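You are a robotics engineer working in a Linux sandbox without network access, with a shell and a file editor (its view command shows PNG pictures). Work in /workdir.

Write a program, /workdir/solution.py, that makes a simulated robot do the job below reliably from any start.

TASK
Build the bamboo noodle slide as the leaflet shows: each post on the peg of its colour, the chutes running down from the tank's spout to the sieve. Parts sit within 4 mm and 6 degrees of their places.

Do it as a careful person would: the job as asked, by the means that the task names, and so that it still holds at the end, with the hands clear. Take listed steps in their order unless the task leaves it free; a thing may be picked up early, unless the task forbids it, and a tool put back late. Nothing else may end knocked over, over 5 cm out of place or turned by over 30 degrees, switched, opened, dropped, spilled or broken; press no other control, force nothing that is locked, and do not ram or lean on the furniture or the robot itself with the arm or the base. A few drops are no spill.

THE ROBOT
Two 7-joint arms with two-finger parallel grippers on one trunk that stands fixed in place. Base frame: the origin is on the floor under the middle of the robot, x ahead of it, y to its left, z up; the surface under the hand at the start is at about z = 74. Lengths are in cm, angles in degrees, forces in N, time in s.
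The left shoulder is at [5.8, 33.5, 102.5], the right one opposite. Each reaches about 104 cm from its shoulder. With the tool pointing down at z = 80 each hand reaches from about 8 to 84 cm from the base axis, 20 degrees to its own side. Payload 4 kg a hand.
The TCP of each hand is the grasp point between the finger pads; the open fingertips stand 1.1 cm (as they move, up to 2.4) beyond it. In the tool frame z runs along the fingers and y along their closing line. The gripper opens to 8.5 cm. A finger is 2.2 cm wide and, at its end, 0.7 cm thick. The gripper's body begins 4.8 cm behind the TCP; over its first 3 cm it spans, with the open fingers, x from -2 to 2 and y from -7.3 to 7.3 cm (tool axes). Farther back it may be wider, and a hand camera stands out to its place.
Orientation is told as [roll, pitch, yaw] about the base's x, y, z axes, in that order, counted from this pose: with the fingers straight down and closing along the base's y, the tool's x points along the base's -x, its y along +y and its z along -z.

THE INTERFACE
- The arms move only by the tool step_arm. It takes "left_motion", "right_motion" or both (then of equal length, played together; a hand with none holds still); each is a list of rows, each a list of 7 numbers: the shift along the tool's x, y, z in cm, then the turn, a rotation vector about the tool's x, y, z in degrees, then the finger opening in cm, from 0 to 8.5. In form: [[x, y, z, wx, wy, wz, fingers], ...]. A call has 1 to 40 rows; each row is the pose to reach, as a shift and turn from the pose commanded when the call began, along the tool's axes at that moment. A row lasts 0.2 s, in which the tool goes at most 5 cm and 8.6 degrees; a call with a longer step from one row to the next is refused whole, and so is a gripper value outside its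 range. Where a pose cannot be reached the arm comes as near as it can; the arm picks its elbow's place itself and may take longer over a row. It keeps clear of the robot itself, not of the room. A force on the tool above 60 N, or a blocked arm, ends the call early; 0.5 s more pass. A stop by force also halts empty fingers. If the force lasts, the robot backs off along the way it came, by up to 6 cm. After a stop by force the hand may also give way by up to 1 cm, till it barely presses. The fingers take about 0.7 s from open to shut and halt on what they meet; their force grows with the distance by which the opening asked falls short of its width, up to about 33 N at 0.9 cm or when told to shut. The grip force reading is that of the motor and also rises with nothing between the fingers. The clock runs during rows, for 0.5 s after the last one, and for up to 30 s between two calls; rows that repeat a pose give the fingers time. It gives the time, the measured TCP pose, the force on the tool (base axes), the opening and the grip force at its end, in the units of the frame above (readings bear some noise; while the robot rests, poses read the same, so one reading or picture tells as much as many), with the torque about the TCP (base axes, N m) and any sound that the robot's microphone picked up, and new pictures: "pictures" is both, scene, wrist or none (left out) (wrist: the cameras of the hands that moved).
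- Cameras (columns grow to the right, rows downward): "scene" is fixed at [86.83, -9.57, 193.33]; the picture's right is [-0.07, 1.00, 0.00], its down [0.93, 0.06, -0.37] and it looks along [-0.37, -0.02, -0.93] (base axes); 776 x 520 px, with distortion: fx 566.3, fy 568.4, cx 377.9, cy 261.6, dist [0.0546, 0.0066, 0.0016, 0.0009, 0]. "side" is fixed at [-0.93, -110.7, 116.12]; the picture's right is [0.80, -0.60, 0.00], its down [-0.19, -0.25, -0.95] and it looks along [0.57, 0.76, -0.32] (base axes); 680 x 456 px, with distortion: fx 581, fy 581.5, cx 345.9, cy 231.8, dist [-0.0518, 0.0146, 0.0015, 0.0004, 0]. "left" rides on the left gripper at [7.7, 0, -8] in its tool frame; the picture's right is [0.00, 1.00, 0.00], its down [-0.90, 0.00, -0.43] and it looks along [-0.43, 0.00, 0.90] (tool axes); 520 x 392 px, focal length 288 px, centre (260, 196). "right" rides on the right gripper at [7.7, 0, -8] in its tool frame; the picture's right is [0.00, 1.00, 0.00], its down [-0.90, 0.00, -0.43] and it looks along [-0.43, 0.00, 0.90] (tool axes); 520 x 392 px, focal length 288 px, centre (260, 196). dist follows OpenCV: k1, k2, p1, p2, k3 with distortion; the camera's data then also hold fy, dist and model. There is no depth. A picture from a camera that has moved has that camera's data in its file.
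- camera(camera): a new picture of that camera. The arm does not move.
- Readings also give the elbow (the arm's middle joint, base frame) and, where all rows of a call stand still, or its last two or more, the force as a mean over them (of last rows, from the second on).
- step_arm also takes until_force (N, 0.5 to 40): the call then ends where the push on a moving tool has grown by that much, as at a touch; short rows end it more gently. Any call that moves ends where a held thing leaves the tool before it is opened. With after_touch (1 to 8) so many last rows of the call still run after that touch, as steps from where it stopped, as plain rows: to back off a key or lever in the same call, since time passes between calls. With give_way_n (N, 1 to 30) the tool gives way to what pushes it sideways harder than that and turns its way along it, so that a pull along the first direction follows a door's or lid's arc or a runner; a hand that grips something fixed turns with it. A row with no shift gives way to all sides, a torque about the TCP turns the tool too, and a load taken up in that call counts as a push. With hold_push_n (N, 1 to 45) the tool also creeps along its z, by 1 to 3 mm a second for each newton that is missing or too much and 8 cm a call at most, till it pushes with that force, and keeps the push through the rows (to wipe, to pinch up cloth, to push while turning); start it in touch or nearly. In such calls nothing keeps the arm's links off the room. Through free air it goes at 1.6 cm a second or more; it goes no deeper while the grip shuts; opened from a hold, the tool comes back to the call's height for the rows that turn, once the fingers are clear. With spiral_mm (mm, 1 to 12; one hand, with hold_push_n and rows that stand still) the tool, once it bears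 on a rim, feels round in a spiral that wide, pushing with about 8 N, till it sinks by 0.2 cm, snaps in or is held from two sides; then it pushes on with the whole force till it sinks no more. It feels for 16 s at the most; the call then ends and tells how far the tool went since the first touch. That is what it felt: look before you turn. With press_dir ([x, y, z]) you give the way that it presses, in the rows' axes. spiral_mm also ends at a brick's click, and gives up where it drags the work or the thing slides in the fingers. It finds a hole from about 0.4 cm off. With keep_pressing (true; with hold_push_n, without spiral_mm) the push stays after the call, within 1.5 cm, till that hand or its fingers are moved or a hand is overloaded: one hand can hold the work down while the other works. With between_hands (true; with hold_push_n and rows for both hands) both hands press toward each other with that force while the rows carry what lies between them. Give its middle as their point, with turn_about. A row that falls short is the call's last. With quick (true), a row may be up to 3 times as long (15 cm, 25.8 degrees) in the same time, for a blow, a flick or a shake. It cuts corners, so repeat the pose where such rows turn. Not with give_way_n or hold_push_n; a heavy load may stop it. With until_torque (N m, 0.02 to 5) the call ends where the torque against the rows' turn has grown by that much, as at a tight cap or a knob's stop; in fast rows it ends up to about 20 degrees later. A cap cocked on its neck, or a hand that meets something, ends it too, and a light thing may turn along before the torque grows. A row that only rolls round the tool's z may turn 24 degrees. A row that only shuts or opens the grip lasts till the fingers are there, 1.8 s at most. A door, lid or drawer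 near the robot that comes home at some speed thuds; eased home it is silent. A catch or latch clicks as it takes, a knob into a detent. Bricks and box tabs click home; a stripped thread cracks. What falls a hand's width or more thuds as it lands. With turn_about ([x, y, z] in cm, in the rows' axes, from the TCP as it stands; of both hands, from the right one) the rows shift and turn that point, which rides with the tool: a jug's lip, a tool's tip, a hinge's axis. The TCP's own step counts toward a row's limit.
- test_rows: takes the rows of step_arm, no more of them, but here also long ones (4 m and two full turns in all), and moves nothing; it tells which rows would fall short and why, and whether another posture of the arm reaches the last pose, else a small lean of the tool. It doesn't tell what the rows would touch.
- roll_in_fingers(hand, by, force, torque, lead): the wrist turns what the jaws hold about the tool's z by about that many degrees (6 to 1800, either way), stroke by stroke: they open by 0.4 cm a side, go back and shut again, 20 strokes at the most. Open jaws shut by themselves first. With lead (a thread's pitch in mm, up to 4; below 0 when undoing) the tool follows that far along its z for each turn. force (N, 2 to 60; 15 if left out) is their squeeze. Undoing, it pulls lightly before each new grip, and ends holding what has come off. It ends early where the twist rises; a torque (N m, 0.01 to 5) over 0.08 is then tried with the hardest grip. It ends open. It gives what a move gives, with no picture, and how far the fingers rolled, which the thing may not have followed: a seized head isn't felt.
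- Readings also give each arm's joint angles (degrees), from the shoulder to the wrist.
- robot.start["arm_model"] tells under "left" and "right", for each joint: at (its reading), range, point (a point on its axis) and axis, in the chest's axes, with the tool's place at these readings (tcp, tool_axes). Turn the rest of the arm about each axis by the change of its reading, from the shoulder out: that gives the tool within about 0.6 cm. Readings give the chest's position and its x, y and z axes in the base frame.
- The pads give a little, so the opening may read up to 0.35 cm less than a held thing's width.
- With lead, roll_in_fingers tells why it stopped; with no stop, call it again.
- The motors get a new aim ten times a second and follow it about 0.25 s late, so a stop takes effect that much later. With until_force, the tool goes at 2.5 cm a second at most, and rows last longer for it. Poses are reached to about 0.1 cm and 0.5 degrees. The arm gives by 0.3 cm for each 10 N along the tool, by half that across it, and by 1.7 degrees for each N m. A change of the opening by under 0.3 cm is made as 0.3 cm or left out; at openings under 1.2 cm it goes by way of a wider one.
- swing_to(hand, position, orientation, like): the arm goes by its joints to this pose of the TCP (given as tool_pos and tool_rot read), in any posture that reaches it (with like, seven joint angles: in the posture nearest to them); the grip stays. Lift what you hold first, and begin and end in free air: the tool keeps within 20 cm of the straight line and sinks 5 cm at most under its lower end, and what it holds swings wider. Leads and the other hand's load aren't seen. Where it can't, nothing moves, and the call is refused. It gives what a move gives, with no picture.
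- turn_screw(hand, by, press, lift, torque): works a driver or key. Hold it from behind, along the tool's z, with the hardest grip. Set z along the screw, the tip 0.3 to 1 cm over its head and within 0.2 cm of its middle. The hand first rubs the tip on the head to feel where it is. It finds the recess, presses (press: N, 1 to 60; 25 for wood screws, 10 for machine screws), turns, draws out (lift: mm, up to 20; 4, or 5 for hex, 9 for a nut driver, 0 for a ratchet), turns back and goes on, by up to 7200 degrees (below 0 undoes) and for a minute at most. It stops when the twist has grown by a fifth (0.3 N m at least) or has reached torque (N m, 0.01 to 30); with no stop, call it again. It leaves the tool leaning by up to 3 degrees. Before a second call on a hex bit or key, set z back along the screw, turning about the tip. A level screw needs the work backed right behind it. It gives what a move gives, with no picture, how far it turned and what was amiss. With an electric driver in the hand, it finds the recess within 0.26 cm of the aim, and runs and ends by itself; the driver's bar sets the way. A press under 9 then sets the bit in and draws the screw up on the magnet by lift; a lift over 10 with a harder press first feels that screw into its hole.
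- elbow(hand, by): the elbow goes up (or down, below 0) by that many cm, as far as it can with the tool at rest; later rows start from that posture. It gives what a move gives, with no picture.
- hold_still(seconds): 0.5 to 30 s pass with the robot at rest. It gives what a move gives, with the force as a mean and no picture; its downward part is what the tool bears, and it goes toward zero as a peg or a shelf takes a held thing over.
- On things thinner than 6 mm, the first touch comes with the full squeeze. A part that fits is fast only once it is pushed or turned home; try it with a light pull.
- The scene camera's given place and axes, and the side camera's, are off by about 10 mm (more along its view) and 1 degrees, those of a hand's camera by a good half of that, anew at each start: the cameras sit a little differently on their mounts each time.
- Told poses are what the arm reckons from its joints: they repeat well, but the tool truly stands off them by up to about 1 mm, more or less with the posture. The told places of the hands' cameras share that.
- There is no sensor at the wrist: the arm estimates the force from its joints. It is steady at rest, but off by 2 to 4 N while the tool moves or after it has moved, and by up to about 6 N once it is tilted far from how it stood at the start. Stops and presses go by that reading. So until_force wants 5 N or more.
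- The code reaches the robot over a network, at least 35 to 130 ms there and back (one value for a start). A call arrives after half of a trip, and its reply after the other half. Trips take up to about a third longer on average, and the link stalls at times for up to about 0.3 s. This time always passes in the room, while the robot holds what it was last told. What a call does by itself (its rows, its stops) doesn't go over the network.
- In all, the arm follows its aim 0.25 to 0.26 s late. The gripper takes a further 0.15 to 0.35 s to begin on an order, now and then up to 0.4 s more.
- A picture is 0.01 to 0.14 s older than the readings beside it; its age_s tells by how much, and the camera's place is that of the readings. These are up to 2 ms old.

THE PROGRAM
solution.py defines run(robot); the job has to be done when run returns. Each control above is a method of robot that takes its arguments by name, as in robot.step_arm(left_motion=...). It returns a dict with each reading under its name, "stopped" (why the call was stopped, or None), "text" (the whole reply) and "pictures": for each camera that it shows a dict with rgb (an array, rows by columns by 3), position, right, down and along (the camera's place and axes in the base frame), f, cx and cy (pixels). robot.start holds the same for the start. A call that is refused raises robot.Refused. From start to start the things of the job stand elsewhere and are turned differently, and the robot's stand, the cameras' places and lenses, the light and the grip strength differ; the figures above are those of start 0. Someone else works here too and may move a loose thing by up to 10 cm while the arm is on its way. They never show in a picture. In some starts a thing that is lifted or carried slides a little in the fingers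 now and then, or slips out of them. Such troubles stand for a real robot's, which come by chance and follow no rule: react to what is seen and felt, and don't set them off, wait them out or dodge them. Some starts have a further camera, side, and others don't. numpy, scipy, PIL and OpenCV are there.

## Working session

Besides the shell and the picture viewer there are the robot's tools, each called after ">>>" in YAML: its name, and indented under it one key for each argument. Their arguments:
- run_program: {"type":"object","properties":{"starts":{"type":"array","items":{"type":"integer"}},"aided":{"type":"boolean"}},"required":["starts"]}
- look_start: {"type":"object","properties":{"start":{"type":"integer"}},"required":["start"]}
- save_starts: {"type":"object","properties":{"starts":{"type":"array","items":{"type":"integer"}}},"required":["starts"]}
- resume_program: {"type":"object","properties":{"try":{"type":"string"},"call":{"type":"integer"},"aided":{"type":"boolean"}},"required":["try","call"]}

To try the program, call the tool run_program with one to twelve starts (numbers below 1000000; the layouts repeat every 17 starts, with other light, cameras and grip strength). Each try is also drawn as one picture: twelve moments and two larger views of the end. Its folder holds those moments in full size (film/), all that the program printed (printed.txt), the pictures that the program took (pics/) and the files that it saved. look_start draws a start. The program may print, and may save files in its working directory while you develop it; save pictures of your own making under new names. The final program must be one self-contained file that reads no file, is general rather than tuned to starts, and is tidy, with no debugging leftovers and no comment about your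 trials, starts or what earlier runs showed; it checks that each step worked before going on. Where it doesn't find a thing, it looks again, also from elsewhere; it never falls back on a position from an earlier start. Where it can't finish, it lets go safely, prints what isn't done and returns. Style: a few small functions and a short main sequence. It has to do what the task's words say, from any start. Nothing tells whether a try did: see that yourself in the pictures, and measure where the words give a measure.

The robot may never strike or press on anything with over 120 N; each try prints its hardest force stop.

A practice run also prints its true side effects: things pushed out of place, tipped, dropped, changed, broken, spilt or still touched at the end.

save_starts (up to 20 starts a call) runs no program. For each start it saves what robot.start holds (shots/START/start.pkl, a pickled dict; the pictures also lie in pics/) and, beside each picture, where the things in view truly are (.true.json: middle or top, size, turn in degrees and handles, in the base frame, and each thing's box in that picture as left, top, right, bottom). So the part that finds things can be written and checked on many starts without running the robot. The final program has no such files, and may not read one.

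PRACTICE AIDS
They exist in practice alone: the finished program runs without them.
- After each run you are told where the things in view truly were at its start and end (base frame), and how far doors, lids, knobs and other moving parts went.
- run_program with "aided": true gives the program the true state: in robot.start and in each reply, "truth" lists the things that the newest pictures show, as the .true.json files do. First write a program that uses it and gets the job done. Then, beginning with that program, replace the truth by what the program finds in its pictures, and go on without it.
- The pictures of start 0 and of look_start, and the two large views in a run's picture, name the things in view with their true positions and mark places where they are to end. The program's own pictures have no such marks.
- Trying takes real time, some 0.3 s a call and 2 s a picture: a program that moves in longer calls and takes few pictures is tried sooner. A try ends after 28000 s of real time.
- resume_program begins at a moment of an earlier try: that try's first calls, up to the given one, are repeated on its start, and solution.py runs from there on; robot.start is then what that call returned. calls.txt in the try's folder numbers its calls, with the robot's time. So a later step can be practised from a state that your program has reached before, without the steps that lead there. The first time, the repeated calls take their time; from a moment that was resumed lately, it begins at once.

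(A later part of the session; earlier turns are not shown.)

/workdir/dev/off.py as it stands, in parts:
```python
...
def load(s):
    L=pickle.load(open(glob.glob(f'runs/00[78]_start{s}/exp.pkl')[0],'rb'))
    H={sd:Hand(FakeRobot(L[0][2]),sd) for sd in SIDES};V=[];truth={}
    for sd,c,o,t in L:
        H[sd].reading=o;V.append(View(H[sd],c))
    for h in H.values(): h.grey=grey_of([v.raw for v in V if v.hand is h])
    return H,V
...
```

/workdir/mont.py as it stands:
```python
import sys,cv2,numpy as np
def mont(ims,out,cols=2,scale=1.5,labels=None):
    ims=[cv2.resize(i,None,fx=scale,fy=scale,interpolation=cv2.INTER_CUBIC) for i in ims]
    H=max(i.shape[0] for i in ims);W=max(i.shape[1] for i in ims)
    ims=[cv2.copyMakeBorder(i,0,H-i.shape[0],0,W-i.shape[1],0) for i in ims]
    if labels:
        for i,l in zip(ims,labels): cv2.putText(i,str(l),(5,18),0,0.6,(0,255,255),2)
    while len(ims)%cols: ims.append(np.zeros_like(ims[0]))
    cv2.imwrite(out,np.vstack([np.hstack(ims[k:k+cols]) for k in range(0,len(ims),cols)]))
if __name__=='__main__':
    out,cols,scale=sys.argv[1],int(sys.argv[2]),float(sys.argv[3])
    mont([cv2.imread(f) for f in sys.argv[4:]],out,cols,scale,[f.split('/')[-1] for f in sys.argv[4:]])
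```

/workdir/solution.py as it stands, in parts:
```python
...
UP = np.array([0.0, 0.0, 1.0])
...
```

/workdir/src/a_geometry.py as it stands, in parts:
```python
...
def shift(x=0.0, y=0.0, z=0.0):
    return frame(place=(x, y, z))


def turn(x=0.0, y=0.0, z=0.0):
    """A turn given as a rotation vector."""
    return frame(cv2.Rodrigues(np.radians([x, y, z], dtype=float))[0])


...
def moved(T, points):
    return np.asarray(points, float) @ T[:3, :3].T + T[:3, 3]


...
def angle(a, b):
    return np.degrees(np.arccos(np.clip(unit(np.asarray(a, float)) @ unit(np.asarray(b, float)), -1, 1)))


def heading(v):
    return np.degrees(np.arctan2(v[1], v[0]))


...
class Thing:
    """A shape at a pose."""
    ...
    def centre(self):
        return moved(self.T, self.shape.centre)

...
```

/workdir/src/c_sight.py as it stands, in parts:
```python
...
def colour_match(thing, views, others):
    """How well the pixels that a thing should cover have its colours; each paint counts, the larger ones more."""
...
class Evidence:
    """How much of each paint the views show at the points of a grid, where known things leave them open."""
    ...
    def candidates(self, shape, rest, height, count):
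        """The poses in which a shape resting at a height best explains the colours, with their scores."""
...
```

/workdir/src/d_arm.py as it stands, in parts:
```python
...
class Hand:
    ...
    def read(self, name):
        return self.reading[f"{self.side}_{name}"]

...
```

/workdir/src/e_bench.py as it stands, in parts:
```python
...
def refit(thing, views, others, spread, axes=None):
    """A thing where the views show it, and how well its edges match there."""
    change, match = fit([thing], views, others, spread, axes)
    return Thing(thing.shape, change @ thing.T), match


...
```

```bash
cd /workdir && cat src/c_sight.py
```

```text
# ---------------------------------------------------------------- pictures

# For each paint: hue, saturation, spread along and across the hue, log brightness and its spread, contrast with
# the surroundings and its spread, and how common the paint is.
COLOURS = np.array([
    (82, 0.50, 0.17, 0.10, 4.4, 0.5, 0.0, 0.4, 1),
    (46, 0.40, 0.10, 0.035, 5.1, 0.4, 0.2, 0.4, 1),
    (35, 0.50, 0.10, 0.03, 4.9, 0.4, 0.0, 0.3, 1),
    (22, 0.58, 0.08, 0.03, 5.2, 0.25, 0.0, 0.15, 2),
    (20, 0.80, 0.10, 0.06, 4.7, 0.5, 0.0, 0.5, 0.2),
    (20, 0.25, 0.10, 0.04, 4.4, 0.4, -0.1, 0.25, 2),
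    (0, 0.68, 0.15, 0.07, 4.8, 0.4, -0.1, 0.4, 0.3),
    (43, 0.78, 0.10, 0.05, 5.0, 0.4, 0.0, 0.4, 0.3),
    (220, 0.55, 0.20, 0.10, 4.6, 0.5, -0.2, 0.4, 0.3),
    (30, 0.03, 0.06, 0.03, 5.2, 0.3, 0.3, 0.3, 1),
    (30, 0.00, 0.06, 0.03, 4.9, 0.3, 0.0, 0.12, 3),
    (30, 0.00, 0.15, 0.10, 3.4, 0.5, -0.2, 0.5, 2)])
gripper_of = lru_cache(64)(make_gripper)


def features(rgb):
    """Two opponent colour axes, log brightness and contrast for each pixel."""
    r, g, b = np.moveaxis(rgb, -1, 0)
    top = rgb.max(-1) + 8
    around = cv2.medianBlur(np.clip(top[::2, ::2], 0, 255).astype("u1"), 15)
    around = cv2.resize(around, top.shape[::-1]).astype("f4")
    return (r - (g + b) / 2) / top, 0.866 * (g - b) / top, np.log(top), np.log(top / around)


def paint_odds(rgb):
    """How likely each paint is at each pixel, from 0 to 255."""
    a, b, light, contrast = features(rgb)
    odds = [np.full_like(a, 2e-3)]
    for hue, saturation, along, across, bright, bright_by, lift, lift_by, share in COLOURS.astype("f4"):
        cos, sin = np.cos(np.radians(hue)), np.sin(np.radians(hue))
        off = (((a * cos + b * sin - saturation) / along) ** 2 + ((b * cos - a * sin) / across) ** 2
               + ((light - bright) / bright_by) ** 2 + ((contrast - lift) / lift_by) ** 2)
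        odds.append(share / (along * across * bright_by * lift_by) * (1 + off / 8) ** -6)
    return (255 * np.array(odds) / sum(odds)).astype("u1")


def grey_of(pictures):
    """The colour that grey has in a camera's pictures."""
    pixels = np.vstack([rgb[::4, ::4].reshape(-1, 3) for rgb in pictures]).astype(float)
    pixels = pixels[(pixels.min(1) > 85) & (pixels.max(1) < 245)]
    tints, grey = pixels / pixels.mean(1, keepdims=True), np.ones(3)
    for reach in (0.16, 0.12, 0.08, 0.08):
        grey = np.median(tints[norm(tints - grey, axis=1) < reach], axis=0)
    return grey


class View:
    """A picture from a hand's camera."""

    def __init__(self, hand, picture):
        axes = Rotation.from_matrix(np.c_[picture["right"], picture["down"], picture["along"]])
        self.hand, self.told, self.raw = hand, frame(axes.as_matrix(), picture["position"]), picture["rgb"]
        self.focal, self.middle = picture["f"], np.array([picture["cx"], picture["cy"]]) - 0.5
        self.size = np.array(self.raw.shape[1::-1])
        self.gripper = Thing(gripper_of(round(min(hand.read("gripper_width"), 8.5), 1)), hand.pose)

    @property
    def T(self):
        return self.told @ self.hand.mount

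    @cached_property
    def rgb(self):
        return cv2.GaussianBlur((self.raw / self.hand.grey).astype("f4"), (0, 0), 0.7)

    @cached_property
    def odds(self):
        return paint_odds(self.rgb)

    def project(self, points):
        """Pixels and depths of points; those behind the camera land outside the picture."""
        own = (points - self.T[:3, 3]) @ self.T[:3, :3]
        depth = np.maximum(own[..., 2:], 1e-3)
        return own[..., :2] / depth * self.focal + self.middle, depth[..., 0]

    def inside(self, spots, margin=2):
        return ((spots > margin) & (spots < self.size - 1 - margin)).all(-1)

    def rays(self, spots):
        return unit(np.c_[(spots - self.middle) / self.focal, np.ones(len(spots))]) @ self.T[:3, :3].T

    def cast(self, things, spots):
        """What the pixels should show; the camera's own gripper is the last owner."""
        return cast([*things, self.gripper], self.T[:3, 3], self.rays(spots))

    def chance(self, paints, spots):
        column, row = np.moveaxis(np.clip(np.rint(spots), 0, self.size - 1).astype(int), -1, 0)
        return self.odds[paints % FACE, row, column] / 255

    def faces(self, thing):
        spot, depth = self.project(thing.centre)
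        return depth > 2 and self.inside(spot, -0.7 * self.focal * thing.shape.radius / depth)


# ---------------------------------------------------------------- fitting a model to pictures

Outline = namedtuple("Outline", "view points along paints worth")
TRIALS = np.random.default_rng(0).normal(size=(400, 6)) * np.linspace(0, 1, 400)[:, None] ** 0.3


def across(view, points, along):
    """The pixels of edge points and the edges' normals there."""
    spots = view.project(points)[0]
    return spots, unit(view.project(points + 0.01 * along)[0] - spots) @ [[0, -1], [1, 0]]


def outline(view, things, others):
    """The edges of things that a view should show, with the paints on their two sides."""
    eye = view.T[:3, 3]
    edges = [t.edges(eye, (3 + t.shape.radius / 6) * norm(t.centre - eye) / view.focal) for t in things]
    points, along = (np.vstack(column) for column in zip(*edges))
    seen = view.inside(view.project(points)[0], 4)
    points, along = points[seen], along[seen]
    spots, normals = across(view, points, along)
    sides = view.cast([*things, *others], np.vstack([spots - 0.2 * normals, spots + 0.2 * normals]))
    depth, paint, owner = (values.reshape(2, -1) for values in sides)
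    keep = ((paint[0] != paint[1]) | (owner[0] != owner[1])) & (owner < len(things) + len(others)).all(0)
    keep &= (depth.min(0) > norm(points - eye, axis=1) - 0.6) & ((owner >= 0) & (owner < len(things))).any(0)
    paints = paint[:, keep] % FACE
    return Outline(view, points[keep], along[keep], paints, np.where(paints[0] == paints[1], 0.5, 1))


def crossings(line, spots, normals, reach):
    """For each edge point: the three offsets along its normal that look most like that edge, and how much so."""
    offsets = np.arange(-reach - 1, reach + 1.1, 0.5)
    probe = spots[:, None] + offsets[:, None] * normals[:, None]
    beside = 1.2 * (normals @ [[0, -1], [1, 0]])[:, None]
    rgb = sum(cv2.remap(line.view.rgb, (probe + k * beside).astype("f4"), None, cv2.INTER_CUBIC,
                        borderMode=cv2.BORDER_REPLICATE) for k in (-1, 0, 1)) / 3
    slope = norm(rgb[:, 2:] - rgb[:, :-2], axis=2)
    before, here, after, probe = slope[:, :-2], slope[:, 1:-1], slope[:, 2:], probe[:, 2:-2]
    likeness = ((here >= before) & (here > after)) * here ** 2 / (here ** 2 + 8 ** 2)
    for sign, own, other in ((-1, *line.paints), (1, *line.paints[::-1])):
        chance = line.view.chance(np.where(own > 0, own, other)[:, None], probe + sign * 1.6 * normals[:, None])
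        likeness = likeness * (0.3 + 0.7 * np.sqrt(np.where(own[:, None] > 0, chance, 1 - chance)))
    exact = offsets[2:-2] + 0.25 * (before - after) / np.minimum(before - 2 * here + after, -1e-6)
    best = np.argsort(-likeness, axis=1)[:, :3]
    return np.take_along_axis(exact, best, 1), np.take_along_axis(likeness, best, 1)


def evidence_of(line, change, axes, reach):
    """How the edge points' offsets follow a small motion along and about the axes, and where their edges may be."""
    view, points = line.view, moved(change, line.points)
    spots, normals = across(view, points, line.along @ change[:3, :3].T)
    depth = view.project(points)[1][:, None]
    pull = np.c_[normals * view.focal, -((spots - view.middle) * normals).sum(1)] / depth @ view.T[:3, :3].T
    gain = np.c_[pull @ axes[:3, :3], np.radians(np.cross(points - axes[:3, 3], pull)) @ axes[:3, :3]]
    pixels = int(np.clip(2.5 * np.percentile(norm(gain * reach, axis=1), 80), 3, 40))
    return gain, *crossings(line, spots, normals, pixels), line.worth


def agreement(gain, offsets, likeness, step, blur):
    """How well each edge candidate agrees with a motion."""
    return likeness * np.exp(-0.5 * ((offsets - (step @ gain.T)[..., None]) / blur) ** 2)


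def fit(things, views, others, spread, axes=None):
    """The motion that lays the things' edges on those in the views, and the share of edges that then match.

    The spread says how far the things may be off, along and about the axes (the room's, at their centre).
    """
    axes = shift(*things[0].centre) if axes is None else axes
    spread, total, change, match = np.array(spread, float), np.zeros(6), SAME, 0.0
    for stage in range(3):
        if stage < 2:
            placed, drawn = [Thing(t.shape, change @ t.T) for t in things], change
            lines = [outline(view, shown, others) for view in views if (shown := list(filter(view.faces, placed)))]
            lines = [line for line in lines if len(line.points) > 5]
            if sum(len(line.points) for line in lines) < 15:
                return SAME, 0.0
        here = change @ axes
        found = [evidence_of(line, change @ inv(drawn), here, spread * (1, 0.2, 0)[stage]) for line in lines]
        gain, offsets, likeness, worth = (np.concatenate(column) for column in zip(*found))
        step, blur = np.zeros(6), (2.5, 1.5, 0.8)[stage]
        if stage == 0:
            few = slice(None, None, len(gain) // 300 + 1)
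            blur = max(1.5, 0.35 * np.median(norm(gain * spread, axis=1)))
            scores = agreement(gain[few], offsets[few], likeness[few], TRIALS * spread, blur).max(2) @ worth[few]
            step = TRIALS[np.argmax(scores * (1 - 0.01 * (TRIALS ** 2).sum(1)))] * spread
        for blur in np.geomspace(blur, 0.8, 8):
            fits = agreement(gain, offsets, likeness, step, blur) + 1e-9
            target = (fits * offsets).sum(1) / fits.sum(1)
            weight = worth * fits.sum(1) / (fits.sum(1) + 0.15) / max(blur, 1.5) ** 2
            step = np.linalg.solve((gain.T * weight) @ gain + np.diag(spread ** -2),
                                   gain.T @ (weight * target) - total / spread ** 2)
        total += step
        change = here @ shift(*step[:3]) @ turn(*step[3:]) @ inv(axes)
        match = np.average(agreement(gain, offsets, likeness, step, 1.0).max(1), weights=worth)
    return change, match


def colour_match(thing, views, others):
    """How well the pixels that a thing should cover have its colours; each paint counts, the larger ones more."""
    paints, chances = [], []
    for view in filter(lambda view: view.faces(thing), views):
        spots = view.project(thing.skin[::len(thing.shape.skin) // 300 + 1])[0]
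        spots = 0.92 * spots + 0.08 * spots.mean(0)
        spots = spots[view.inside(spots)]
        _, paint, owner = view.cast([thing, *others], spots)
        paints.append(paint[owner == 0] % FACE)
        chances.append(view.chance(paints[-1], spots[owner == 0]))
    paints, chances = np.concatenate([[0], *paints]).astype(int), np.concatenate([[0], *chances])
    return np.average(np.sqrt(chances), weights=np.bincount(paints)[paints] ** -0.4)


# ---------------------------------------------------------------- searching the table

CELL, BORDER = 0.5, 50


@lru_cache
def template(shape, rest):
    """Points of a shape at rest that show from above, by paint, with weights; those around it count against it."""
    thing, reach = Thing(shape, shape.rests[rest]), shape.radius + 1.5
    rng, ground = np.random.default_rng(1), []
    aims = thing.centre + rng.uniform(-reach, reach, (5, 4000, 3))
    for eye, aim in zip(thing.centre + 90 * unit(np.array([(0, 0, 2), (1, 0, 2), (-1, 0, 2), (0, 1, 2), (0, -1, 2)])), aims):
        rays = unit(aim - eye)
        depth, paint, _ = cast([thing], eye, rays)
        ground.append(np.c_[eye + rays * np.minimum(depth, 200)[:, None], paint % FACE][paint % FACE % BLACK > 0])
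    seen = rng.permutation(np.vstack(ground))
    counts = np.bincount(seen[:, 3].astype(int))
    groups = [(paint, seen[seen[:, 3] == paint][:50, :3], counts[paint] ** 0.4 / (counts ** 0.4).sum())
              for paint in np.flatnonzero(counts)]
    gap = cKDTree(thing.skin[:, :2]).query(aims[0, :, :2])[0]
    main = counts.argmax()
    around = np.c_[aims[0, (gap > 0.7) & (gap < 1.5), :2][:40], np.full(40, np.median(seen[seen[:, 3] == main, 2]))]
    return groups + [(main, around, -0.4)]


class Evidence:
    """How much of each paint the views show at the points of a grid, where known things leave them open."""

    def __init__(self, views, known, low, high):
        self.corner = np.array(low) - BORDER * CELL
        self.cells = tuple(((np.array(high) - low) / CELL).astype(int) + 2 * BORDER)
        self.views, self.floors, self.layers = views, [], {}
        for view in views:
            spots = np.stack(np.meshgrid(*[np.arange(1, n, 3.0) for n in view.size]), -1)
            depth, _, owner = view.cast(known, spots.reshape(-1, 2))
            height = view.T[2, 3] + view.rays(spots.reshape(-1, 2))[:, 2] * np.minimum(depth, 500)
            covers = np.array([bool(thing.shape.grips) for thing in known] + [True, False])
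            floor = np.where(covers[owner], 999, np.where(owner < 0, 0, height)).reshape(spots.shape[:2])
            self.floors.append(cv2.resize(cv2.dilate(floor.astype("f4"), np.ones((2, 2))), tuple(view.size),
                                          interpolation=cv2.INTER_NEAREST))

    def warped(self, view, image, z, beyond):
        lens = np.array([[view.focal, 0, view.middle[0]], [0, view.focal, view.middle[1]], [0, 0, 1]])
        plane = np.c_[(0, CELL, 0), (CELL, 0, 0), np.r_[self.corner, z] - view.T[:3, 3]]
        return cv2.warpPerspective(image, lens @ view.T[:3, :3].T @ plane, self.cells[::-1], borderValue=beyond,
                                   flags=cv2.WARP_INVERSE_MAP | cv2.INTER_NEAREST)

    def layer(self, paint, z):
        """The mean chance of a paint at a height; paint 0 gives which views see each point."""
        if (paint, z) not in self.layers:
            if paint == 0:
                layer = np.array([self.warped(v, f, z, 999) < z + 1.5 for v, f in zip(self.views, self.floors)])
            else:
                shown = np.sqrt(np.array([self.warped(v, v.odds[paint], z, 0) for v in self.views], "f4") / 255)
                layer = (shown * self.layer(0, z)).sum(0) / (self.layer(0, z).sum(0, dtype="f4") + 0.3)
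            self.layers[paint, z] = layer
        return self.layers[paint, z]

    def candidates(self, shape, rest, height, count):
        """The poses in which a shape resting at a height best explains the colours, with their scores."""
        upright = shape.is_round and abs(shape.rests[rest][2, 2]) > 0.99
        yaws = 360 * spaced(360, 360 if upright else min(15, 60 / shape.radius))
        rows, columns = np.array(self.cells) - 2 * BORDER
        scores = np.zeros((len(yaws), rows, columns), "f4")
        for (paint, points, weight), (score, yaw) in itertools.product(template(shape, rest), zip(scores, yaws)):
            cells = np.rint(moved(shift(z=height) @ turn(z=yaw), points) / CELL).astype(int) + (BORDER, BORDER, 0)
            total = np.zeros_like(score)
            for row, column, level in cells:
                total += self.layer(paint, level * CELL)[row:row + rows, column:column + columns]
            score += weight / len(points) * total
        peaks = np.argwhere(scores == ndimage.maximum_filter(scores, (3, 7, 7), mode=("wrap", "nearest", "nearest")))
        peaks = peaks[np.argsort(-scores[tuple(peaks.T)])[:count]]
        return [(scores[k, row, column], shift(*self.corner + CELL * (np.array([row, column]) + BORDER), height)
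                 @ turn(z=yaws[k]) @ shape.rests[rest]) for k, row, column in peaks]
```

```bash
cd /workdir && cat src/d_arm.py src/e_bench.py dev/off.py dev/survey0.py
```

```text
# ---------------------------------------------------------------- arms

SIDES = {"left": 1, "right": -1}
UPPER_ARM, FOREARM, WRIST_TO_TCP = 42.08, 31.44, 30.95
JOINT_LIMITS = np.array([175, 126, 175, 145, 175, 117, 175])
JOINT_SIGNS = {"left": np.array([-1, 1, 1, 1, 1, 1, 1]), "right": np.array([1, 1, -1, 1, -1, 1, -1])}


class Trouble(Exception):
    """A step did not go as it should."""


def shoulder(side):
    return np.array([6, 33.5 * SIDES[side], 102.5])


def posture(side, poses):
    """For tool poses: the joint angles with the elbow up, the reach to spare, and the elbow's and wrist's places."""
    wrist = poses[:, :3, 3] - WRIST_TO_TCP * poses[:, :3, 2] - shoulder(side)
    span, n = norm(wrist, axis=1, keepdims=True), unit(wrist)
    along = np.minimum((UPPER_ARM ** 2 - FOREARM ** 2 + span ** 2) / (2 * span), UPPER_ARM - 0.01)
    elbow = along * n + np.sqrt(UPPER_ARM ** 2 - along ** 2) * unit(UP - n * n[:, 2:])
    u, f, hinge = unit(elbow), unit(wrist - elbow), unit(np.cross(UP, n))
    N = np.stack([np.cross(hinge, f), hinge, f], 1) @ poses[:, :3, :3]
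    joints = [np.arctan2(n[:, 1], n[:, 0]), np.arcsin((np.cross(UP, u) * hinge).sum(1)), 0 * n[:, 0],
              np.arccos((u * f).sum(1)),
              np.arctan2(N[:, 1, 2], N[:, 0, 2]), np.arccos(N[:, 2, 2].clip(-1, 1)), np.arctan2(-N[:, 2, 1], N[:, 2, 0])]
    return (np.degrees(joints).T * JOINT_SIGNS[side], UPPER_ARM + FOREARM - span[:, 0],
            elbow + shoulder(side), wrist + shoulder(side))


def slack(side, poses):
    """How far tool poses keep from the arm's limits, roughly in degrees."""
    joints, spare, _, _ = posture(side, np.asarray(poses))
    return np.minimum(((JOINT_LIMITS - np.abs(joints)) * (1, 1, 1, 1, 0.5, 1, 0.4)).min(1), 6 * spare)


def course_of(side, T, roll=None):
    """A tool pose as place, lean and yaw; the yaw is counted on past a full turn as the last joint's roll is."""
    lean = unit(np.cross(-UP, T[:3, 2])) * angle(-UP, T[:3, 2])
    yaw = heading(-(turn(*-lean) @ T)[:3, 0])
    joints, _, _, wrist = posture(side, T[None])
    rough = heading(wrist[0] - shoulder(side)) + 180 - SIDES[side] * (joints[0, 6] if roll is None else roll)
    return np.r_[T[:3, 3], lean[:2], yaw + 360 * np.round((rough - yaw) / 360)]


def pose_of(course):
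    return shift(*course[:3]) @ turn(*course[3:5]) @ turn(z=course[5]) @ FINGERS_DOWN


def leg(start, end, pace=4.6, eased=True):
    """The poses of the rows that lead from one course to the next, at so many cm a row at the most."""
    gap = end - start
    rows = max(norm(gap[:3]) / pace, norm(gap[3:]) / 8.0, 1)
    s = np.linspace(0, 1, int(np.ceil(rows)) + 1)[1:]
    if eased and rows > 1:
        count = int(np.ceil(rows)) + 2
        speed = np.minimum(np.minimum(np.arange(count), np.arange(count)[::-1]) + 1, 3)
        s = np.cumsum(speed) / speed.sum()
    return [pose_of(start + k * gap) for k in s]


class Hand:
    def __init__(self, robot, side):
        self.robot, self.side, self.reading, self.opening = robot, side, robot.start, 8.5
        self.mount, self.grey = SAME, np.ones(3)

    def read(self, name):
        return self.reading[f"{self.side}_{name}"]

    @property
    def pose(self):
        turned = Rotation.from_euler("xyz", self.read("tool_rot"), degrees=True).as_matrix()
        return frame(turned, self.read("tool_pos")) @ FINGERS_DOWN

    @property
    def course(self):
        return course_of(self.side, self.pose, self.read("joint angles")[6])

    def play(self, poses, **options):
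        """Runs through the poses; tells why the arm stopped early, if it did."""
        for first in range(0, len(poses), 40):
            steps = inv(self.pose) @ poses[first:first + 40]
            rows = [[*step[:3, 3].tolist(), *turn_of(step).tolist(), float(self.opening)] for step in steps]
            self.reading = self.robot.step_arm(**{f"{self.side}_motion": rows}, **options)
            if self.reading["stopped"]:
                return self.reading["stopped"]
        return None

    def go(self, T, pace=4.6, **options):
        """Goes straight to a pose."""
        return self.play(leg(self.course, course_of(self.side, T), pace), **options)


# ---------------------------------------------------------------- what stands where

WORK_AREA = np.array([(16, -92), (92, 56)])
FLAT = np.array([1, 1, 0.01, 0.01, 0.01, 1])
LANDMARKS = np.array([(*place, BASE_TOP) for place in [*sum(PEGS.values(), []), *CUP_RINGS, TUB_RING]])
KIT = {CHUTE: 3, TUB: 1, SIEVE: 1, TANK: 1, CUP: 2, **{post: 2 for post in POSTS.values()}, LID: 1, SPOUT: 1}


def refit(thing, views, others, spread, axes=None):
    """A thing where the views show it, and how well its edges match there."""
    change, match = fit([thing], views, others, spread, axes)
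    return Thing(thing.shape, change @ thing.T), match


def calibrate(hands, views):
    """Finds the base and, from how it shows in the views, how each camera sits on its hand."""
    def sightings(T):
        fits = [(view, *refit(Thing(BASE, T), [view], [], FLAT * (1.3, 1.3, 1, 1, 1, 2))) for view in views
                if view.inside(view.project(moved(T, LANDMARKS))[0]).sum() >= 7]
        return [(view, *refit(base, [view], [], (0.2, 0.2, 0.5, 1, 1, 0.5))) for view, base, _ in fits]

    def unpack(x):
        for hand, offset in zip(hands, x[6:].reshape(-1, 6)):
            hand.mount = shift(*offset[:3]) @ turn(*offset[3:])
        return nudged(rough, x[:6])

    def misfit(x):
        marks = moved(unpack(x), LANDMARKS)
        errors = [(view.project(marks)[0] - spots)[view.inside(spots)].ravel() / 0.5 for view, spots in seen]
        return np.concatenate([*errors, x / np.r_[9, 9, 0.05, 0.05, 0.05, 9, np.tile([0.6] * 6, len(hands))]])

    guesses = [T @ end for _, T in Evidence(views, [], *WORK_AREA).candidates(BASE, 0, TABLE_TOP, 2)
               for end in (SAME, turn(z=180))]
    rough, found = max(((T, sightings(T)) for T in guesses), key=lambda pair: sum(match for *_, match in pair[1]))
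    seen = [(view, view.project(moved(base.T, LANDMARKS))[0]) for view, base, match in found if match > 0.25]
    r = least_squares(misfit, np.zeros(6 + 6 * len(hands)), loss="soft_l1")
    return Thing(BASE, unpack(r.x)), found, r
import pickle,glob,sys,time,os
for f in sorted(glob.glob('src/[a-e]_*.py')): exec(compile(open(f).read(),f,'exec'))
from mont import mont
np.set_printoptions(precision=2,suppress=True,linewidth=170)
class FakeRobot:
    def __init__(s,st): s.start=st
def load(s):
    L=pickle.load(open(glob.glob(f'runs/00[78]_start{s}/exp.pkl')[0],'rb'))
    H={sd:Hand(FakeRobot(L[0][2]),sd) for sd in SIDES};V=[];truth={}
    for sd,c,o,t in L:
        H[sd].reading=o;V.append(View(H[sd],c))
    for h in H.values(): h.grey=grey_of([v.raw for v in V if v.hand is h])
    return H,V
NAMES={'noodle slide base':BASE,'bamboo chute':CHUTE,'bamboo water tank':TANK,'cane spout':SPOUT,'tank lid':LID,'striped dipping cup':CUP,**{f'{n}-banded bamboo post':POSTS[b] for n,b in(('red',RED),('yellow',YELLOW),('blue',BLUE),('white',WHITE))}}
def truth_of(s):
    import json
    T={}
    for f in glob.glob(f'shots/{s}/pics/*.true.json'):
        for t in json.load(open(f))['things']: T[(t['name'],*t['centre'])]=t
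    return list(T.values())
def draw(v,things,Z=2,others=(),base=None):
    im=cv2.resize(v.raw[:,:,::-1] if base is None else base,None,fx=Z,fy=Z,interpolation=cv2.INTER_CUBIC)
    for t in things:
        if v.faces(t):
            l=outline(v,[t],[o for o in [*things,*others] if o is not t])
            for u in v.project(l.points)[0]: cv2.circle(im,tuple(((u+.5)*Z-.5).round().astype(int)),1 if Z>1.5 else 0,(255,0,255),-1)
    return im[::-1,::-1].copy()
PAL=np.array([(255,0,255),(0,200,0),(150,230,255),(60,140,190),(0,100,255),(0,40,140),(50,60,90),(0,0,255),(0,255,255),(255,0,0),(255,255,255),(130,130,130),(0,0,0)],'u1')
def paints(v): return PAL[v.odds.argmax(0)][::-1,::-1].copy()

import pickle
def viewpoint(place, yaw, off):
    return shift(*place) @ turn(z=yaw) @ turn(y=25.6 - off) @ FINGERS_DOWN @ shift(-7.7, 0, 8)
SURVEY={'right':[(48,-5,-90),(62,-25,-90),(40,-42,-90),(55,-54,-90),(42,-74,90),(62,-52,90),(44,-34,90)],
 'left':[(62,24,90),(42,12,90),(55,-5,90),(44,4,-90),(60,20,-90),(42,36,-90)]}
def swivel(h):
    S=shoulder(h.side);T=h.pose;n=unit(T[:3,3]-30.95*T[:3,2]-S);up=unit(UP-n*n[2]);e=np.array(h.read('elbow'))-S
    return round(np.degrees(np.arctan2(e@np.cross(up,n)*SIDES[h.side],e@up)))
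def run(robot):
    H={s:Hand(robot,s) for s in SIDES};log=[];txt=open('log.txt','w')
    def go(h,T):
        st=h.go(T);e=inv(T)@h.pose
        print(h.side,np.round(T[:3,3]),'sl',slack(h.side,[T]).round(),'err',norm(e[:3,3]).round(2),norm(turn_of(e)).round(2),'sw',swivel(h),np.round(h.read('joint angles')),np.round(posture(h.side,T[None])[0][0]),h.read('elbow'),h.reading['time_s'],st,file=txt,flush=True)
        if abs(swivel(h))>20:
            P=h.pose;h.reading=robot.elbow(hand=h.side,by=30);e=inv(P)@h.pose
            print('  elbow',swivel(h),np.round(h.read('joint angles')),h.reading['time_s'],norm(e[:3,3]).round(2),norm(turn_of(e)).round(2),h.reading['stopped'],h.reading['text'][:150].replace('\n',' '),file=txt,flush=True)
    def park(h): go(h,pose_of(np.r_[42,62*SIDES[h.side],108,0,0,180]))
    def shot(h):
        o=robot.camera(camera=h.side);log.append((h.side,o['pictures'][h.side],{k:v for k,v in h.reading.items() if k not in('pictures','truth','text')},o.get('truth')))
    tr=robot.start['truth'];tr=tr['things'] if isinstance(tr,dict) else tr
    b=[t for t in tr if 'base' in t['name']][0]['centre']
    for h in H.values(): go(h,shift(z=108-h.pose[2,3])@h.pose)
    park(H['left'])
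    for s in('right','left'):
        h=H[s]
        for x,y,yaw in SURVEY[s]:
            go(h,viewpoint((x,y,117),yaw,12));shot(h)
        for yaw,dx,dy in((90,0,-10),(180,9,0)) if s=='right' else((-90,-6,21),(215,4,14)):
            go(h,viewpoint((b[0]+dx,b[1]+dy,105),yaw,25));shot(h)
        go(h,shift(z=108-h.pose[2,3])@h.pose)
        park(h)
    pickle.dump(log,open('exp.pkl','wb'))
```

```bash
cd /workdir && cat mont.py dev/ortho.py; head -c 3500 v/truth.txt; ls runs runs/007_start0; cat shots/0/pics/*scene*.true.json | head -c 1500
```

```text
import sys,cv2,numpy as np
def mont(ims,out,cols=2,scale=1.5,labels=None):
    ims=[cv2.resize(i,None,fx=scale,fy=scale,interpolation=cv2.INTER_CUBIC) for i in ims]
    H=max(i.shape[0] for i in ims);W=max(i.shape[1] for i in ims)
    ims=[cv2.copyMakeBorder(i,0,H-i.shape[0],0,W-i.shape[1],0) for i in ims]
    if labels:
        for i,l in zip(ims,labels): cv2.putText(i,str(l),(5,18),0,0.6,(0,255,255),2)
    while len(ims)%cols: ims.append(np.zeros_like(ims[0]))
    cv2.imwrite(out,np.vstack([np.hstack(ims[k:k+cols]) for k in range(0,len(ims),cols)]))
if __name__=='__main__':
    out,cols,scale=sys.argv[1],int(sys.argv[2]),float(sys.argv[3])
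    mont([cv2.imread(f) for f in sys.argv[4:]],out,cols,scale,[f.split('/')[-1] for f in sys.argv[4:]])
import pickle,glob,sys
for f in 'a_geometry b_parts d_arm'.split(): exec(open(f'src/{f}.py').read())
from mont import mont
def data(s): return pickle.load(open(glob.glob(f'runs/00[78]_start{s}/exp.pkl')[0],'rb'))
ims=[]
for s in map(int,sys.argv[1:]):
    acc=[]
    for sd,c,o,t in data(s):
        if c['position'][2]<110:continue
        R=np.array([c['right'],c['down'],c['along']]);K=np.array([[c['f'],0,259.5],[0,c['f'],195.5],[0,0,1]])
        G=np.array([[0,-.2,100],[-.2,0,60],[0,0,74.8]])-np.c_[np.zeros((3,2)),c['position']]
        im=c['rgb'][:,:,::-1].astype('f4');im[:135,:165]=np.nan;im[:135,355:]=np.nan
        acc.append(cv2.warpPerspective(im,K@R@G,(800,450),flags=cv2.WARP_INVERSE_MAP|cv2.INTER_LINEAR,borderValue=(np.nan,)*3))
    im=np.nan_to_num(np.nanmedian(acc,0)).astype('u1')
    for y in range(-100,61,20):cv2.putText(im,str(y),(int((60-y)*5),445),0,.4,(0,255,255),1);cv2.line(im,(int((60-y)*5),430),(int((60-y)*5),450),(0,255,255))
    for x in range(20,101,20):cv2.putText(im,str(x),(0,int((100-x)*5)),0,.4,(0,255,255),1)
    ims.append(im)
mont(ims,'v/a.png',3,.8,sys.argv[1:])
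--- 0
   bamboo chute [44.6, -49.6, 77.2] [19.0, 4.2, 4.9] 90.0 0 [74.8, 79.7] 
   bamboo chute [51.4, -49.6, 77.2] [19.0, 4.2, 4.9] 90.0 0 [74.8, 79.7] 
   bamboo chute [73.7, -59.7, 76.4] [19.0, 4.2, 4.9] -122.0 0 [74.0, 78.9] 
   bamboo water tank [35.6, 24.9, 78.5] [7.4, 7.7, 8.0] -142.0 9 [74.0, 83.1] 
   blue-banded bamboo post [51.0, 15.4, 81.1] [2.4, 2.4, 12.6] -90.0 0 [74.8, 87.4] 
   blue-banded bamboo post [57.8, 15.4, 81.1] [2.4, 2.4, 12.6] -90.0 0 [74.8, 87.4] 
   cane spout [54.3, 5.4, 75.4] [5.2, 1.2, 1.2] -91.0 18 [74.6, 76.2] 
   noodle slide base [48.6, -19.4, 75.7] [31.6, 26.4, 3.4] -91.0 0 [74.0, 77.4] 
   red-banded bamboo post [37.2, 14.3, 77.3] [2.4, 2.4, 5.0] -138.0 0 [74.8, 79.8] 
   red-banded bamboo post [51.0, 3.0, 77.3] [2.4, 2.4, 5.0] -90.0 0 [74.8, 79.8] 
   striped dipping cup [43.2, 11.7, 77.1] [5.6, 5.6, 4.6] -90.0 0 [74.8, 79.4] 
   tank lid [49.2, 30.4, 75.3] [5.8, 5.8, 2.6] -135.0 0 [74.0, 76.6] 
   white-banded bamboo post [51.0, 21.6, 82.8] [2.4, 2.4, 16.0] -90.0 0 [74.8, 90.8] 
   white-banded bamboo post [57.8, 21.6, 82.8] [2.4, 2.4, 16.0] -90.0 0 [74.8, 90.8] 
   yellow-banded bamboo post [51.0, 9.2, 79.2] [2.4, 2.4, 8.8] -90.0 0 [74.8, 83.6] 
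   yellow-banded bamboo post [61.6, 36.2, 78.4] [2.4, 2.4, 8.8] -4.0 0 [74.0, 82.8] 
--- 1
   bamboo chute [47.2, -54.1, 77.2] [19.0, 4.2, 4.9] 90.0 0 [74.8, 79.7] 
   bamboo chute [54.0, -54.1, 77.2] [19.0, 4.2, 4.9] 90.0 0 [74.8, 79.7] 
   bamboo chute [60.8, -54.1, 77.2] [19.0, 4.2, 4.9] -90.0 0 [74.8, 79.7] 
   bamboo water tank [60.2, 26.8, 78.0] [7.4, 7.7, 8.0] 53.0 0 [74.0, 82.0] 
   blue-banded bamboo post [51.0, 10.4, 81.1] [2.4, 2.4, 12.6] -90.0 0 [74.8, 87.4] 
   blue-banded bamboo post [57.8, 10.4, 81.1] [2.4, 2.4, 12.6] -90.0 0 [74.8, 87.4] 
   cane spout [26.7, 16.7, 74.6] [5.2, 1.2, 1.2] 113.0 54 [73.7, 75.4] 
   noodle slide base [50.6, -24.8, 75.7] [31.6, 26.4, 3.4] -89.0 0 [74.0, 77.4] 
   red-banded bamboo post [51.0, -2.0, 77.3] [2.4, 2.4, 5.0] -90.0 0 [74.8, 79.8] 
   red-banded bamboo post [55.5, -4.5, 77.3] [2.4, 2.4, 5.0] 112.0 0 [74.8, 79.8] 
   striped dipping cup [45.5, 9.0, 77.1] [5.6, 5.6, 4.6] -179.0 0 [74.8, 79.4] 
   tank lid [35.2, 6.7, 76.1] [5.8, 5.8, 2.6] -90.0 0 [74.8, 77.4] 
   white-banded bamboo post [51.0, 16.6, 82.8] [2.4, 2.4, 16.0] -90.0 0 [74.8, 90.8] 
   white-banded bamboo post [57.8, 16.6, 82.8] [2.4, 2.4, 16.0] -90.0 0 [74.8, 90.8] 
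   yellow-banded bamboo post [28.3, 11.4, 78.4] [2.4, 2.4, 8.8] 20.0 0 [74.0, 82.8] 
   yellow-banded bamboo post [51.0, 4.2, 79.2] [2.4, 2.4, 8.8] -90.0 0 [74.8, 83.6] 
--- 2
   bamboo chute [42.3, -40.5, 77.2] [19.0, 4.2, 4.9] 83.0 0 [74.8, 79.7] 
   bamboo chute [49.0, -41.3, 77.2] [19.0, 4.2, 4.9] 83.0 0 [74.8, 79.7] 
   bamboo chute [63.1, -46.5, 75.7] [19.0, 4.2, 4.9] 72.0 79 [73.1, 78.4] 
   bamboo water tank [44.1, 40.6, 78.0] [7.4, 7.7, 8.0] -121.0 0 [74.0, 82.0] 
   blue-banded bamboo post [46.0, 25.4, 81.1] [2.4, 2.4, 12.6] -90.0 0 [74.8, 87.4] 
   blue-banded bamboo post [52.8, 25.4, 81.1] [2.4, 2.4, 12.6] -90.0 0 [74.8, 87.4] 
   cane spout [50.1, 12.3, 75.4] [5.2, 1.2, 1.2] 107.0 18 [74.6, 76.2] 
   noodle slide base [41.9, -8.5, 75.7] [31.6, 26.4, 3.4] -90.0 0 [74.0, 77.4] 
   red-banded bamboo post [46.0, 13.0, 77.3] [2.4, 2.4, 5.0] -90.0 0 [74.8, 79.8] 
   red-banded bamboo post [65.2, 33.0, 76.5] [2.4, 2.4, 5.0] 56.0 0 [74.0, 79.0] 
   striped dipping cup [38.8, 19.4, 77.1] [5.6, 5.6, 4.6] 11.0 0 [74.8, 79.4] 
   tank lid [32.0, 41.9, 75.3] [5.8, 5.8, 2.6] -159.runs:
002_start0
003_start0
004_start0
005_start0
005_start10
005_start2
005_start6
006_start0
007_start0
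007_start1
007_start2
007_start3
007_start4
007_start5
007_start6
007_start7
007_start8
008_start10
008_start11
008_start12
008_start13
008_start14
008_start15
008_start16
008_start9

runs/007_start0:
calls.txt
exp.pkl
film
film.png
log.txt
pics
printed.txt
solution.py
{"time_s": 0.0, "things": [{"name": "noodle slide base", "centre": [48.6, -19.4, 75.7], "size": [31.6, 26.4, 3.4], "yaw": -91.0, "tilt": 0, "foot_top_z": [74.0, 77.4], "box": [271, 225, 425, 350]}, {"name": "red-banded bamboo post", "centre": [51.0, 3.0, 77.3], "size": [2.4, 2.4, 5.0], "yaw": -90.0, "tilt": 0, "foot_top_z": [74.8, 79.8], "box": [448, 289, 461, 305]}, {"name": "red-banded bamboo post", "centre": [37.2, 14.3, 77.3], "size": [2.4, 2.4, 5.0], "yaw": -138.0, "tilt": 0, "foot_top_z": [74.8, 79.8], "box": [499, 231, 513, 248]}, {"name": "yellow-banded bamboo post", "centre": [51.0, 9.2, 79.2], "size": [2.4, 2.4, 8.8], "yaw": -90.0, "tilt": 0, "foot_top_z": [74.8, 83.6], "box": [477, 284, 494, 307]}, {"name": "yellow-banded bamboo post", "centre": [61.6, 36.2, 78.4], "size": [2.4, 2.4, 8.8], "yaw": -4.0, "tilt": 0, "foot_top_z": [74.0, 82.8], "box": [609, 343, 636, 363]}, {"name": "blue-banded bamboo post", "centre": [51.0, 15.4, 81.1], "size": [2.4, 2.4, 12.6], "yaw": -90.0, "tilt": 0, "foot_top_z": [74.8, 87.4], "box": [506, 279, 530, 308]}, {"name": "blue-banded bamboo post", "centre": [57.8, 15.4, 81.1], "size": [2.4, 2.4, 12.6], "yaw": -90.0, "tilt": 0, "foot_top_z": [74.8, 87.4], "box": [507, 313, 531, 340]}, {"name": "white-banded bamboo post", "centre": [51.0, 21.6, 82.8], "size": [2.4, 2.4, 16.0], "yaw": -90.0, "tilt": 0, "foot_top_z": [74.8, 90.8], "box": [535, 275, 566, 309]}, {"name": "white-banded bamboo post", "centre": [57.8, 21.6, 82.8], "size": [2.4,
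```

View /workdir/start0/pics/000_scene.png

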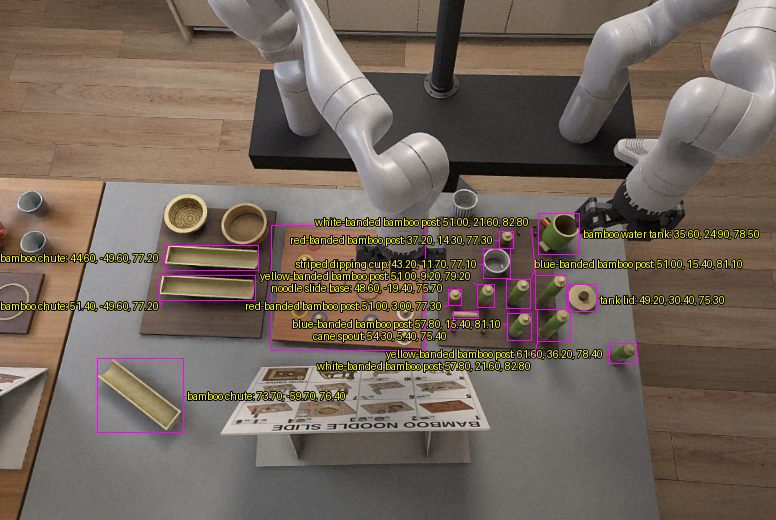

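View /workdir/start0/pics/000_side.png

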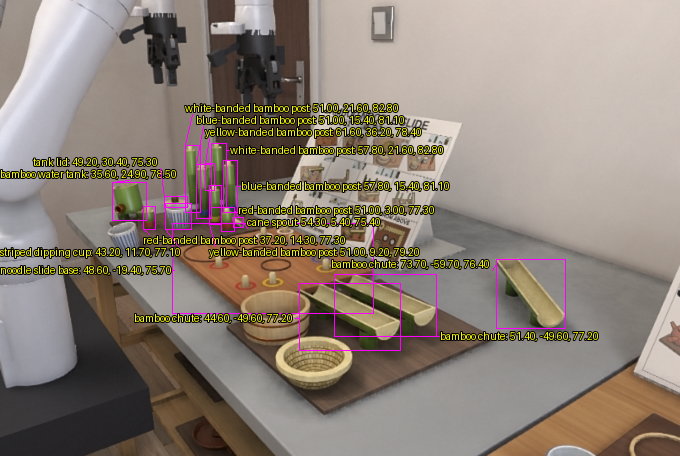

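```bash
cd /workdir && cat >> dev/off.py <<'E'
def loadcal(s):
    H,V=load(s);bT,m=pickle.load(open(f'dev/cal{s}.pkl','rb'))
    for k in H:H[k].mount=m[k]
    return H,V,Thing(BASE,bT)
def desc(t):
    z=t.T[:3,2];return f'{t.shape.name:12s} {t.centre.round(1)} yaw {heading(t.T[:3,0]):.0f} tilt {angle(z,UP):.0f}'
E
cat > dev/t1.py <<'E'
exec(open('dev/off.py').read())
s=int(sys.argv[1]);H,V,base=loadcal(s)
t=time.time();E=Evidence(V,[base],*WORK_AREA);print(time.time()-t)
for sh,n in [(LEAFLET,3),(TRAYS[0],4)]:
    t=time.time()
    C=E.candidates(sh,0,TABLE_TOP,n);print(time.time()-t)
    for sc,T in C:
        th,m=refit(Thing(sh,T),V,[base],FLAT*(1.5,1.5,1,1,1,3))
        print(round(float(sc),2),desc(Thing(sh,T)),'->',desc(th),round(m,2),round(colour_match(th,V,[base]),2))
    print(time.time()-t)
mont([v.raw[::-1,::-1,::-1] for v in V[:12]],'v/a.png',4,.9,range(12))
E
python dev/t1.py 0
```

```text
0.1787557601928711
1.545832633972168
0.31 leaflet      [ 70.5 -14.5  87.2] yaw -165 tilt 0 -> leaflet      [ 72.  -16.5  87.2] yaw -167 tilt 0 0.15 0.37
0.31 leaflet      [ 70.  -12.   87.2] yaw -163 tilt 0 -> leaflet      [ 71.  -14.7  87.2] yaw -163 tilt 0 0.15 0.4
0.3 leaflet      [ 72.5 -12.   87.2] yaw -149 tilt 0 -> leaflet      [ 70.7 -10.6  87.2] yaw -150 tilt 0 0.09 0.35
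1.7304024696350098
0.32950639724731445
0.67 post tray    [46.5 12.5 74.4] yaw 180 tilt 0 -> post tray    [46.  12.6 74.4] yaw -180 tilt 0 0.51 0.74
0.66 post tray    [57.  51.  74.4] yaw -101 tilt 0 -> post tray    [56.8 54.7 74.4] yaw -98 tilt 0 0.09 0.9
0.65 post tray    [52.5 51.  74.4] yaw -101 tilt 0 -> post tray    [52.4 54.4 74.4] yaw -100 tilt 0 0.09 0.88
0.65 post tray    [50.  51.5 74.4] yaw -98 tilt 0 -> post tray    [50.4 55.9 74.4] yaw -90 tilt 0 0.44 0.92
0.509042501449585
```

View /workdir/v/a.png

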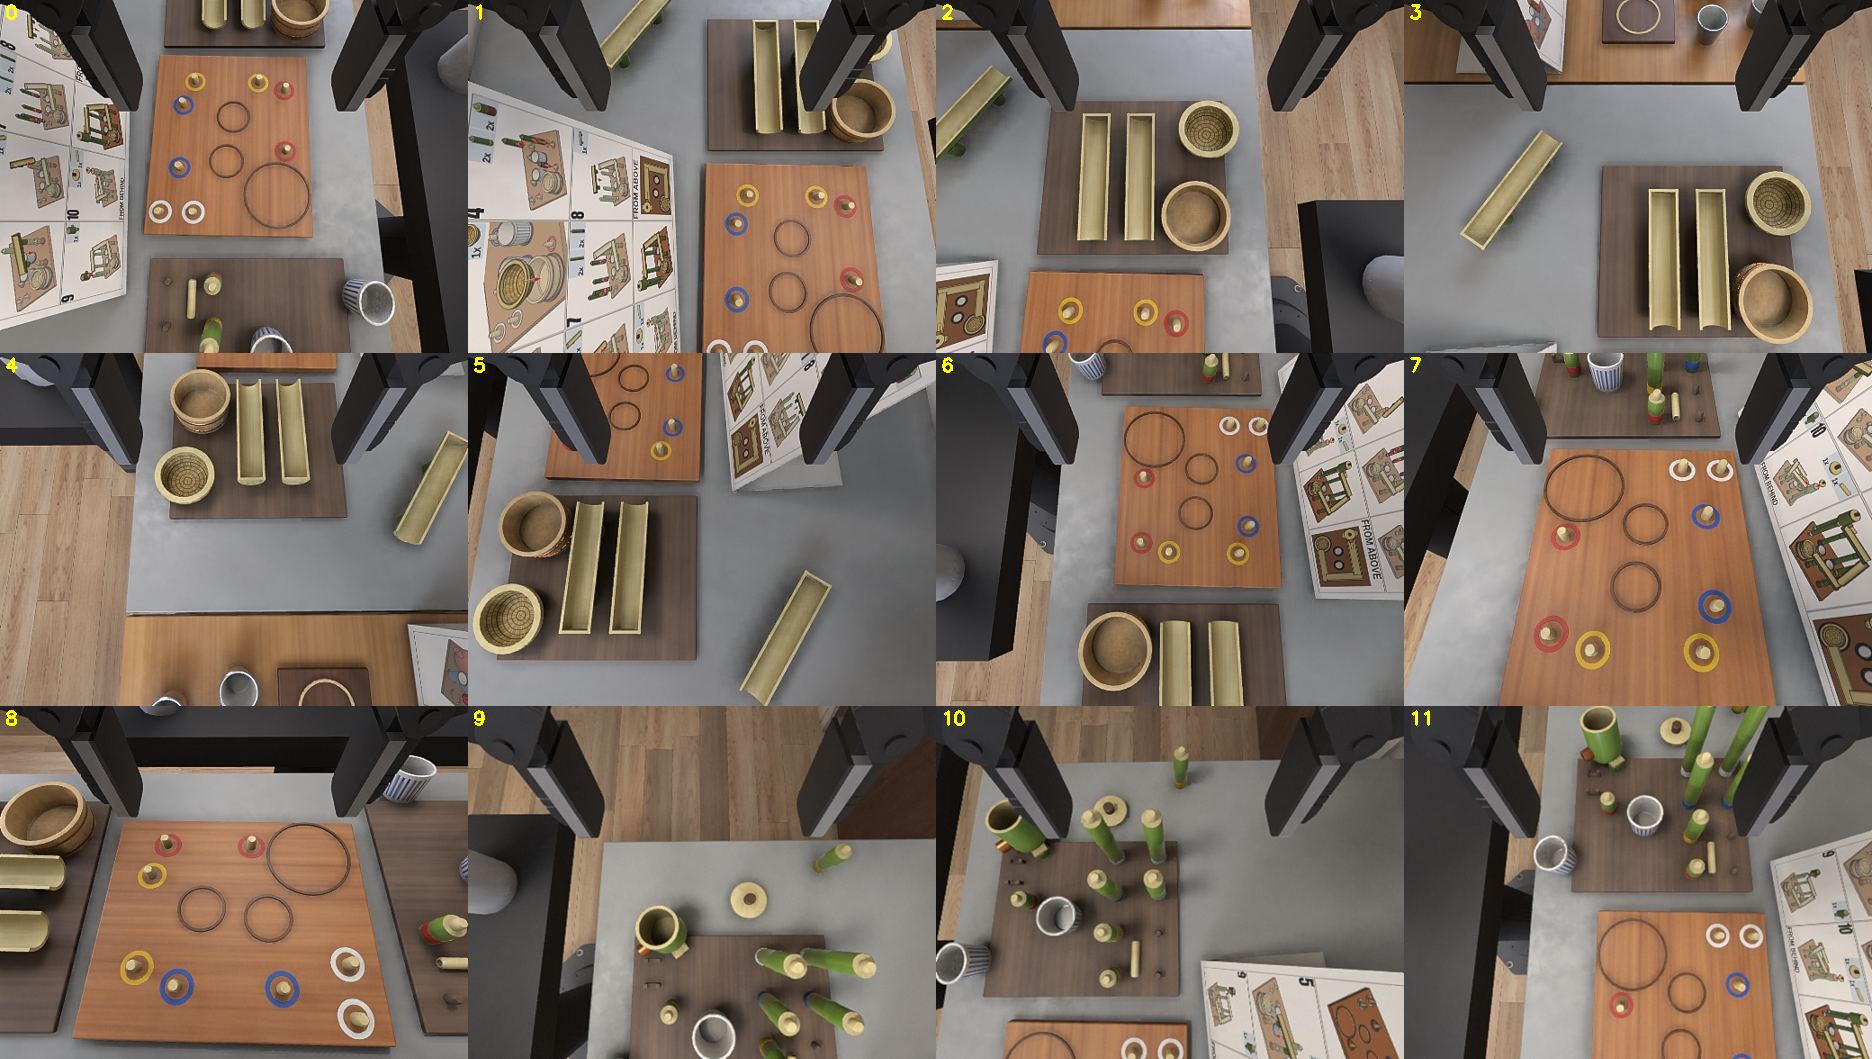

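```bash
cd /workdir && cat > dev/t2.py <<'E'
exec(open('dev/off.py').read())
# rectify the leaflet plane
def rect(v,T,W=26,H=40,k=12):
    lens=np.array([[v.focal,0,v.middle[0]],[0,v.focal,v.middle[1]],[0,0,1]])
    P=np.c_[-T[:3,1]/k,-T[:3,2]/k,moved(T,(0,W,H-4))-v.T[:3,3]]
    im=v.raw[:,:,::-1].astype('f4');im[:135,:165]=np.nan;im[:135,355:]=np.nan
    return cv2.warpPerspective(im,lens@v.T[:3,:3].T@P,(2*W*k,H*k),flags=cv2.WARP_INVERSE_MAP|cv2.INTER_LINEAR,borderValue=(np.nan,)*3)
from scipy.optimize import minimize
import warnings;warnings.simplefilter('ignore')
ims=[]
for s in map(int,sys.argv[1:]):
    H,V,base=loadcal(s)
    def mk(p): return shift(p[0],base.T[1,3],74)@turn(z=p[1])@turn(y=p[2])
    def cost(p,k=3,b=1.):
        A=np.array([rect(v,mk(p),15,28,k).mean(2) for v in V])[:,:-6*k]
        A=np.array([cv2.GaussianBlur(a,(0,0),b)-cv2.GaussianBlur(a,(9,9),3) for a in A])
        n=(~np.isnan(A)).sum(0);S=np.nansum(A,0);Q=np.nansum(A*A,0)
        return -((S*S-Q)).sum()/((n-1)*Q).sum()
    g=min(((x,a,32) for x in np.arange(56,76,1.) for a in range(-9,10,3)),key=cost)
    r=minimize(cost,g,args=(5,.8),method='Nelder-Mead',options=dict(initial_simplex=np.array(g)+np.r_[[[0,0,0]],np.diag([.5,1.5,2])],xatol=.05,fatol=1e-3))
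    print(s,r.x,r.fun,base.T[:2,3])
    im=np.nan_to_num(np.nanmedian([rect(v,mk(r.x),32) for v in V],0)).astype('u1')
    for y in range(-30,31,5):cv2.putText(im,str(y),(int((32-y)*12),475),0,.4,(0,255,255),1);cv2.line(im,(int((32-y)*12),460),(int((32-y)*12),480),(0,255,255))
    for z in range(0,36,5):cv2.putText(im,str(z),(0,int((36-z)*12)),0,.4,(0,255,255),1);cv2.line(im,(0,int((36-z)*12)),(25,int((36-z)*12)),(0,255,255))
    ims.append(im)
mont(ims,'v/a.png',2,1.1,sys.argv[1:])
E
time python dev/t2.py 0 2 9 10
```

```text
0 [65.63  3.4  29.81] -0.6655062563816351 [ 48.54 -19.33]
2 [61.69 -1.29 29.64] -0.576422856630064 [41.77 -8.48]
9 [67.81 -5.51 29.96] -0.6558206069557743 [ 46.9  -24.01]
10 [63.13  0.33 30.16] -0.5316542483534213 [ 43.95 -25.55]
real	0m23.324s
user	0m21.798s
sys	0m1.668s
```

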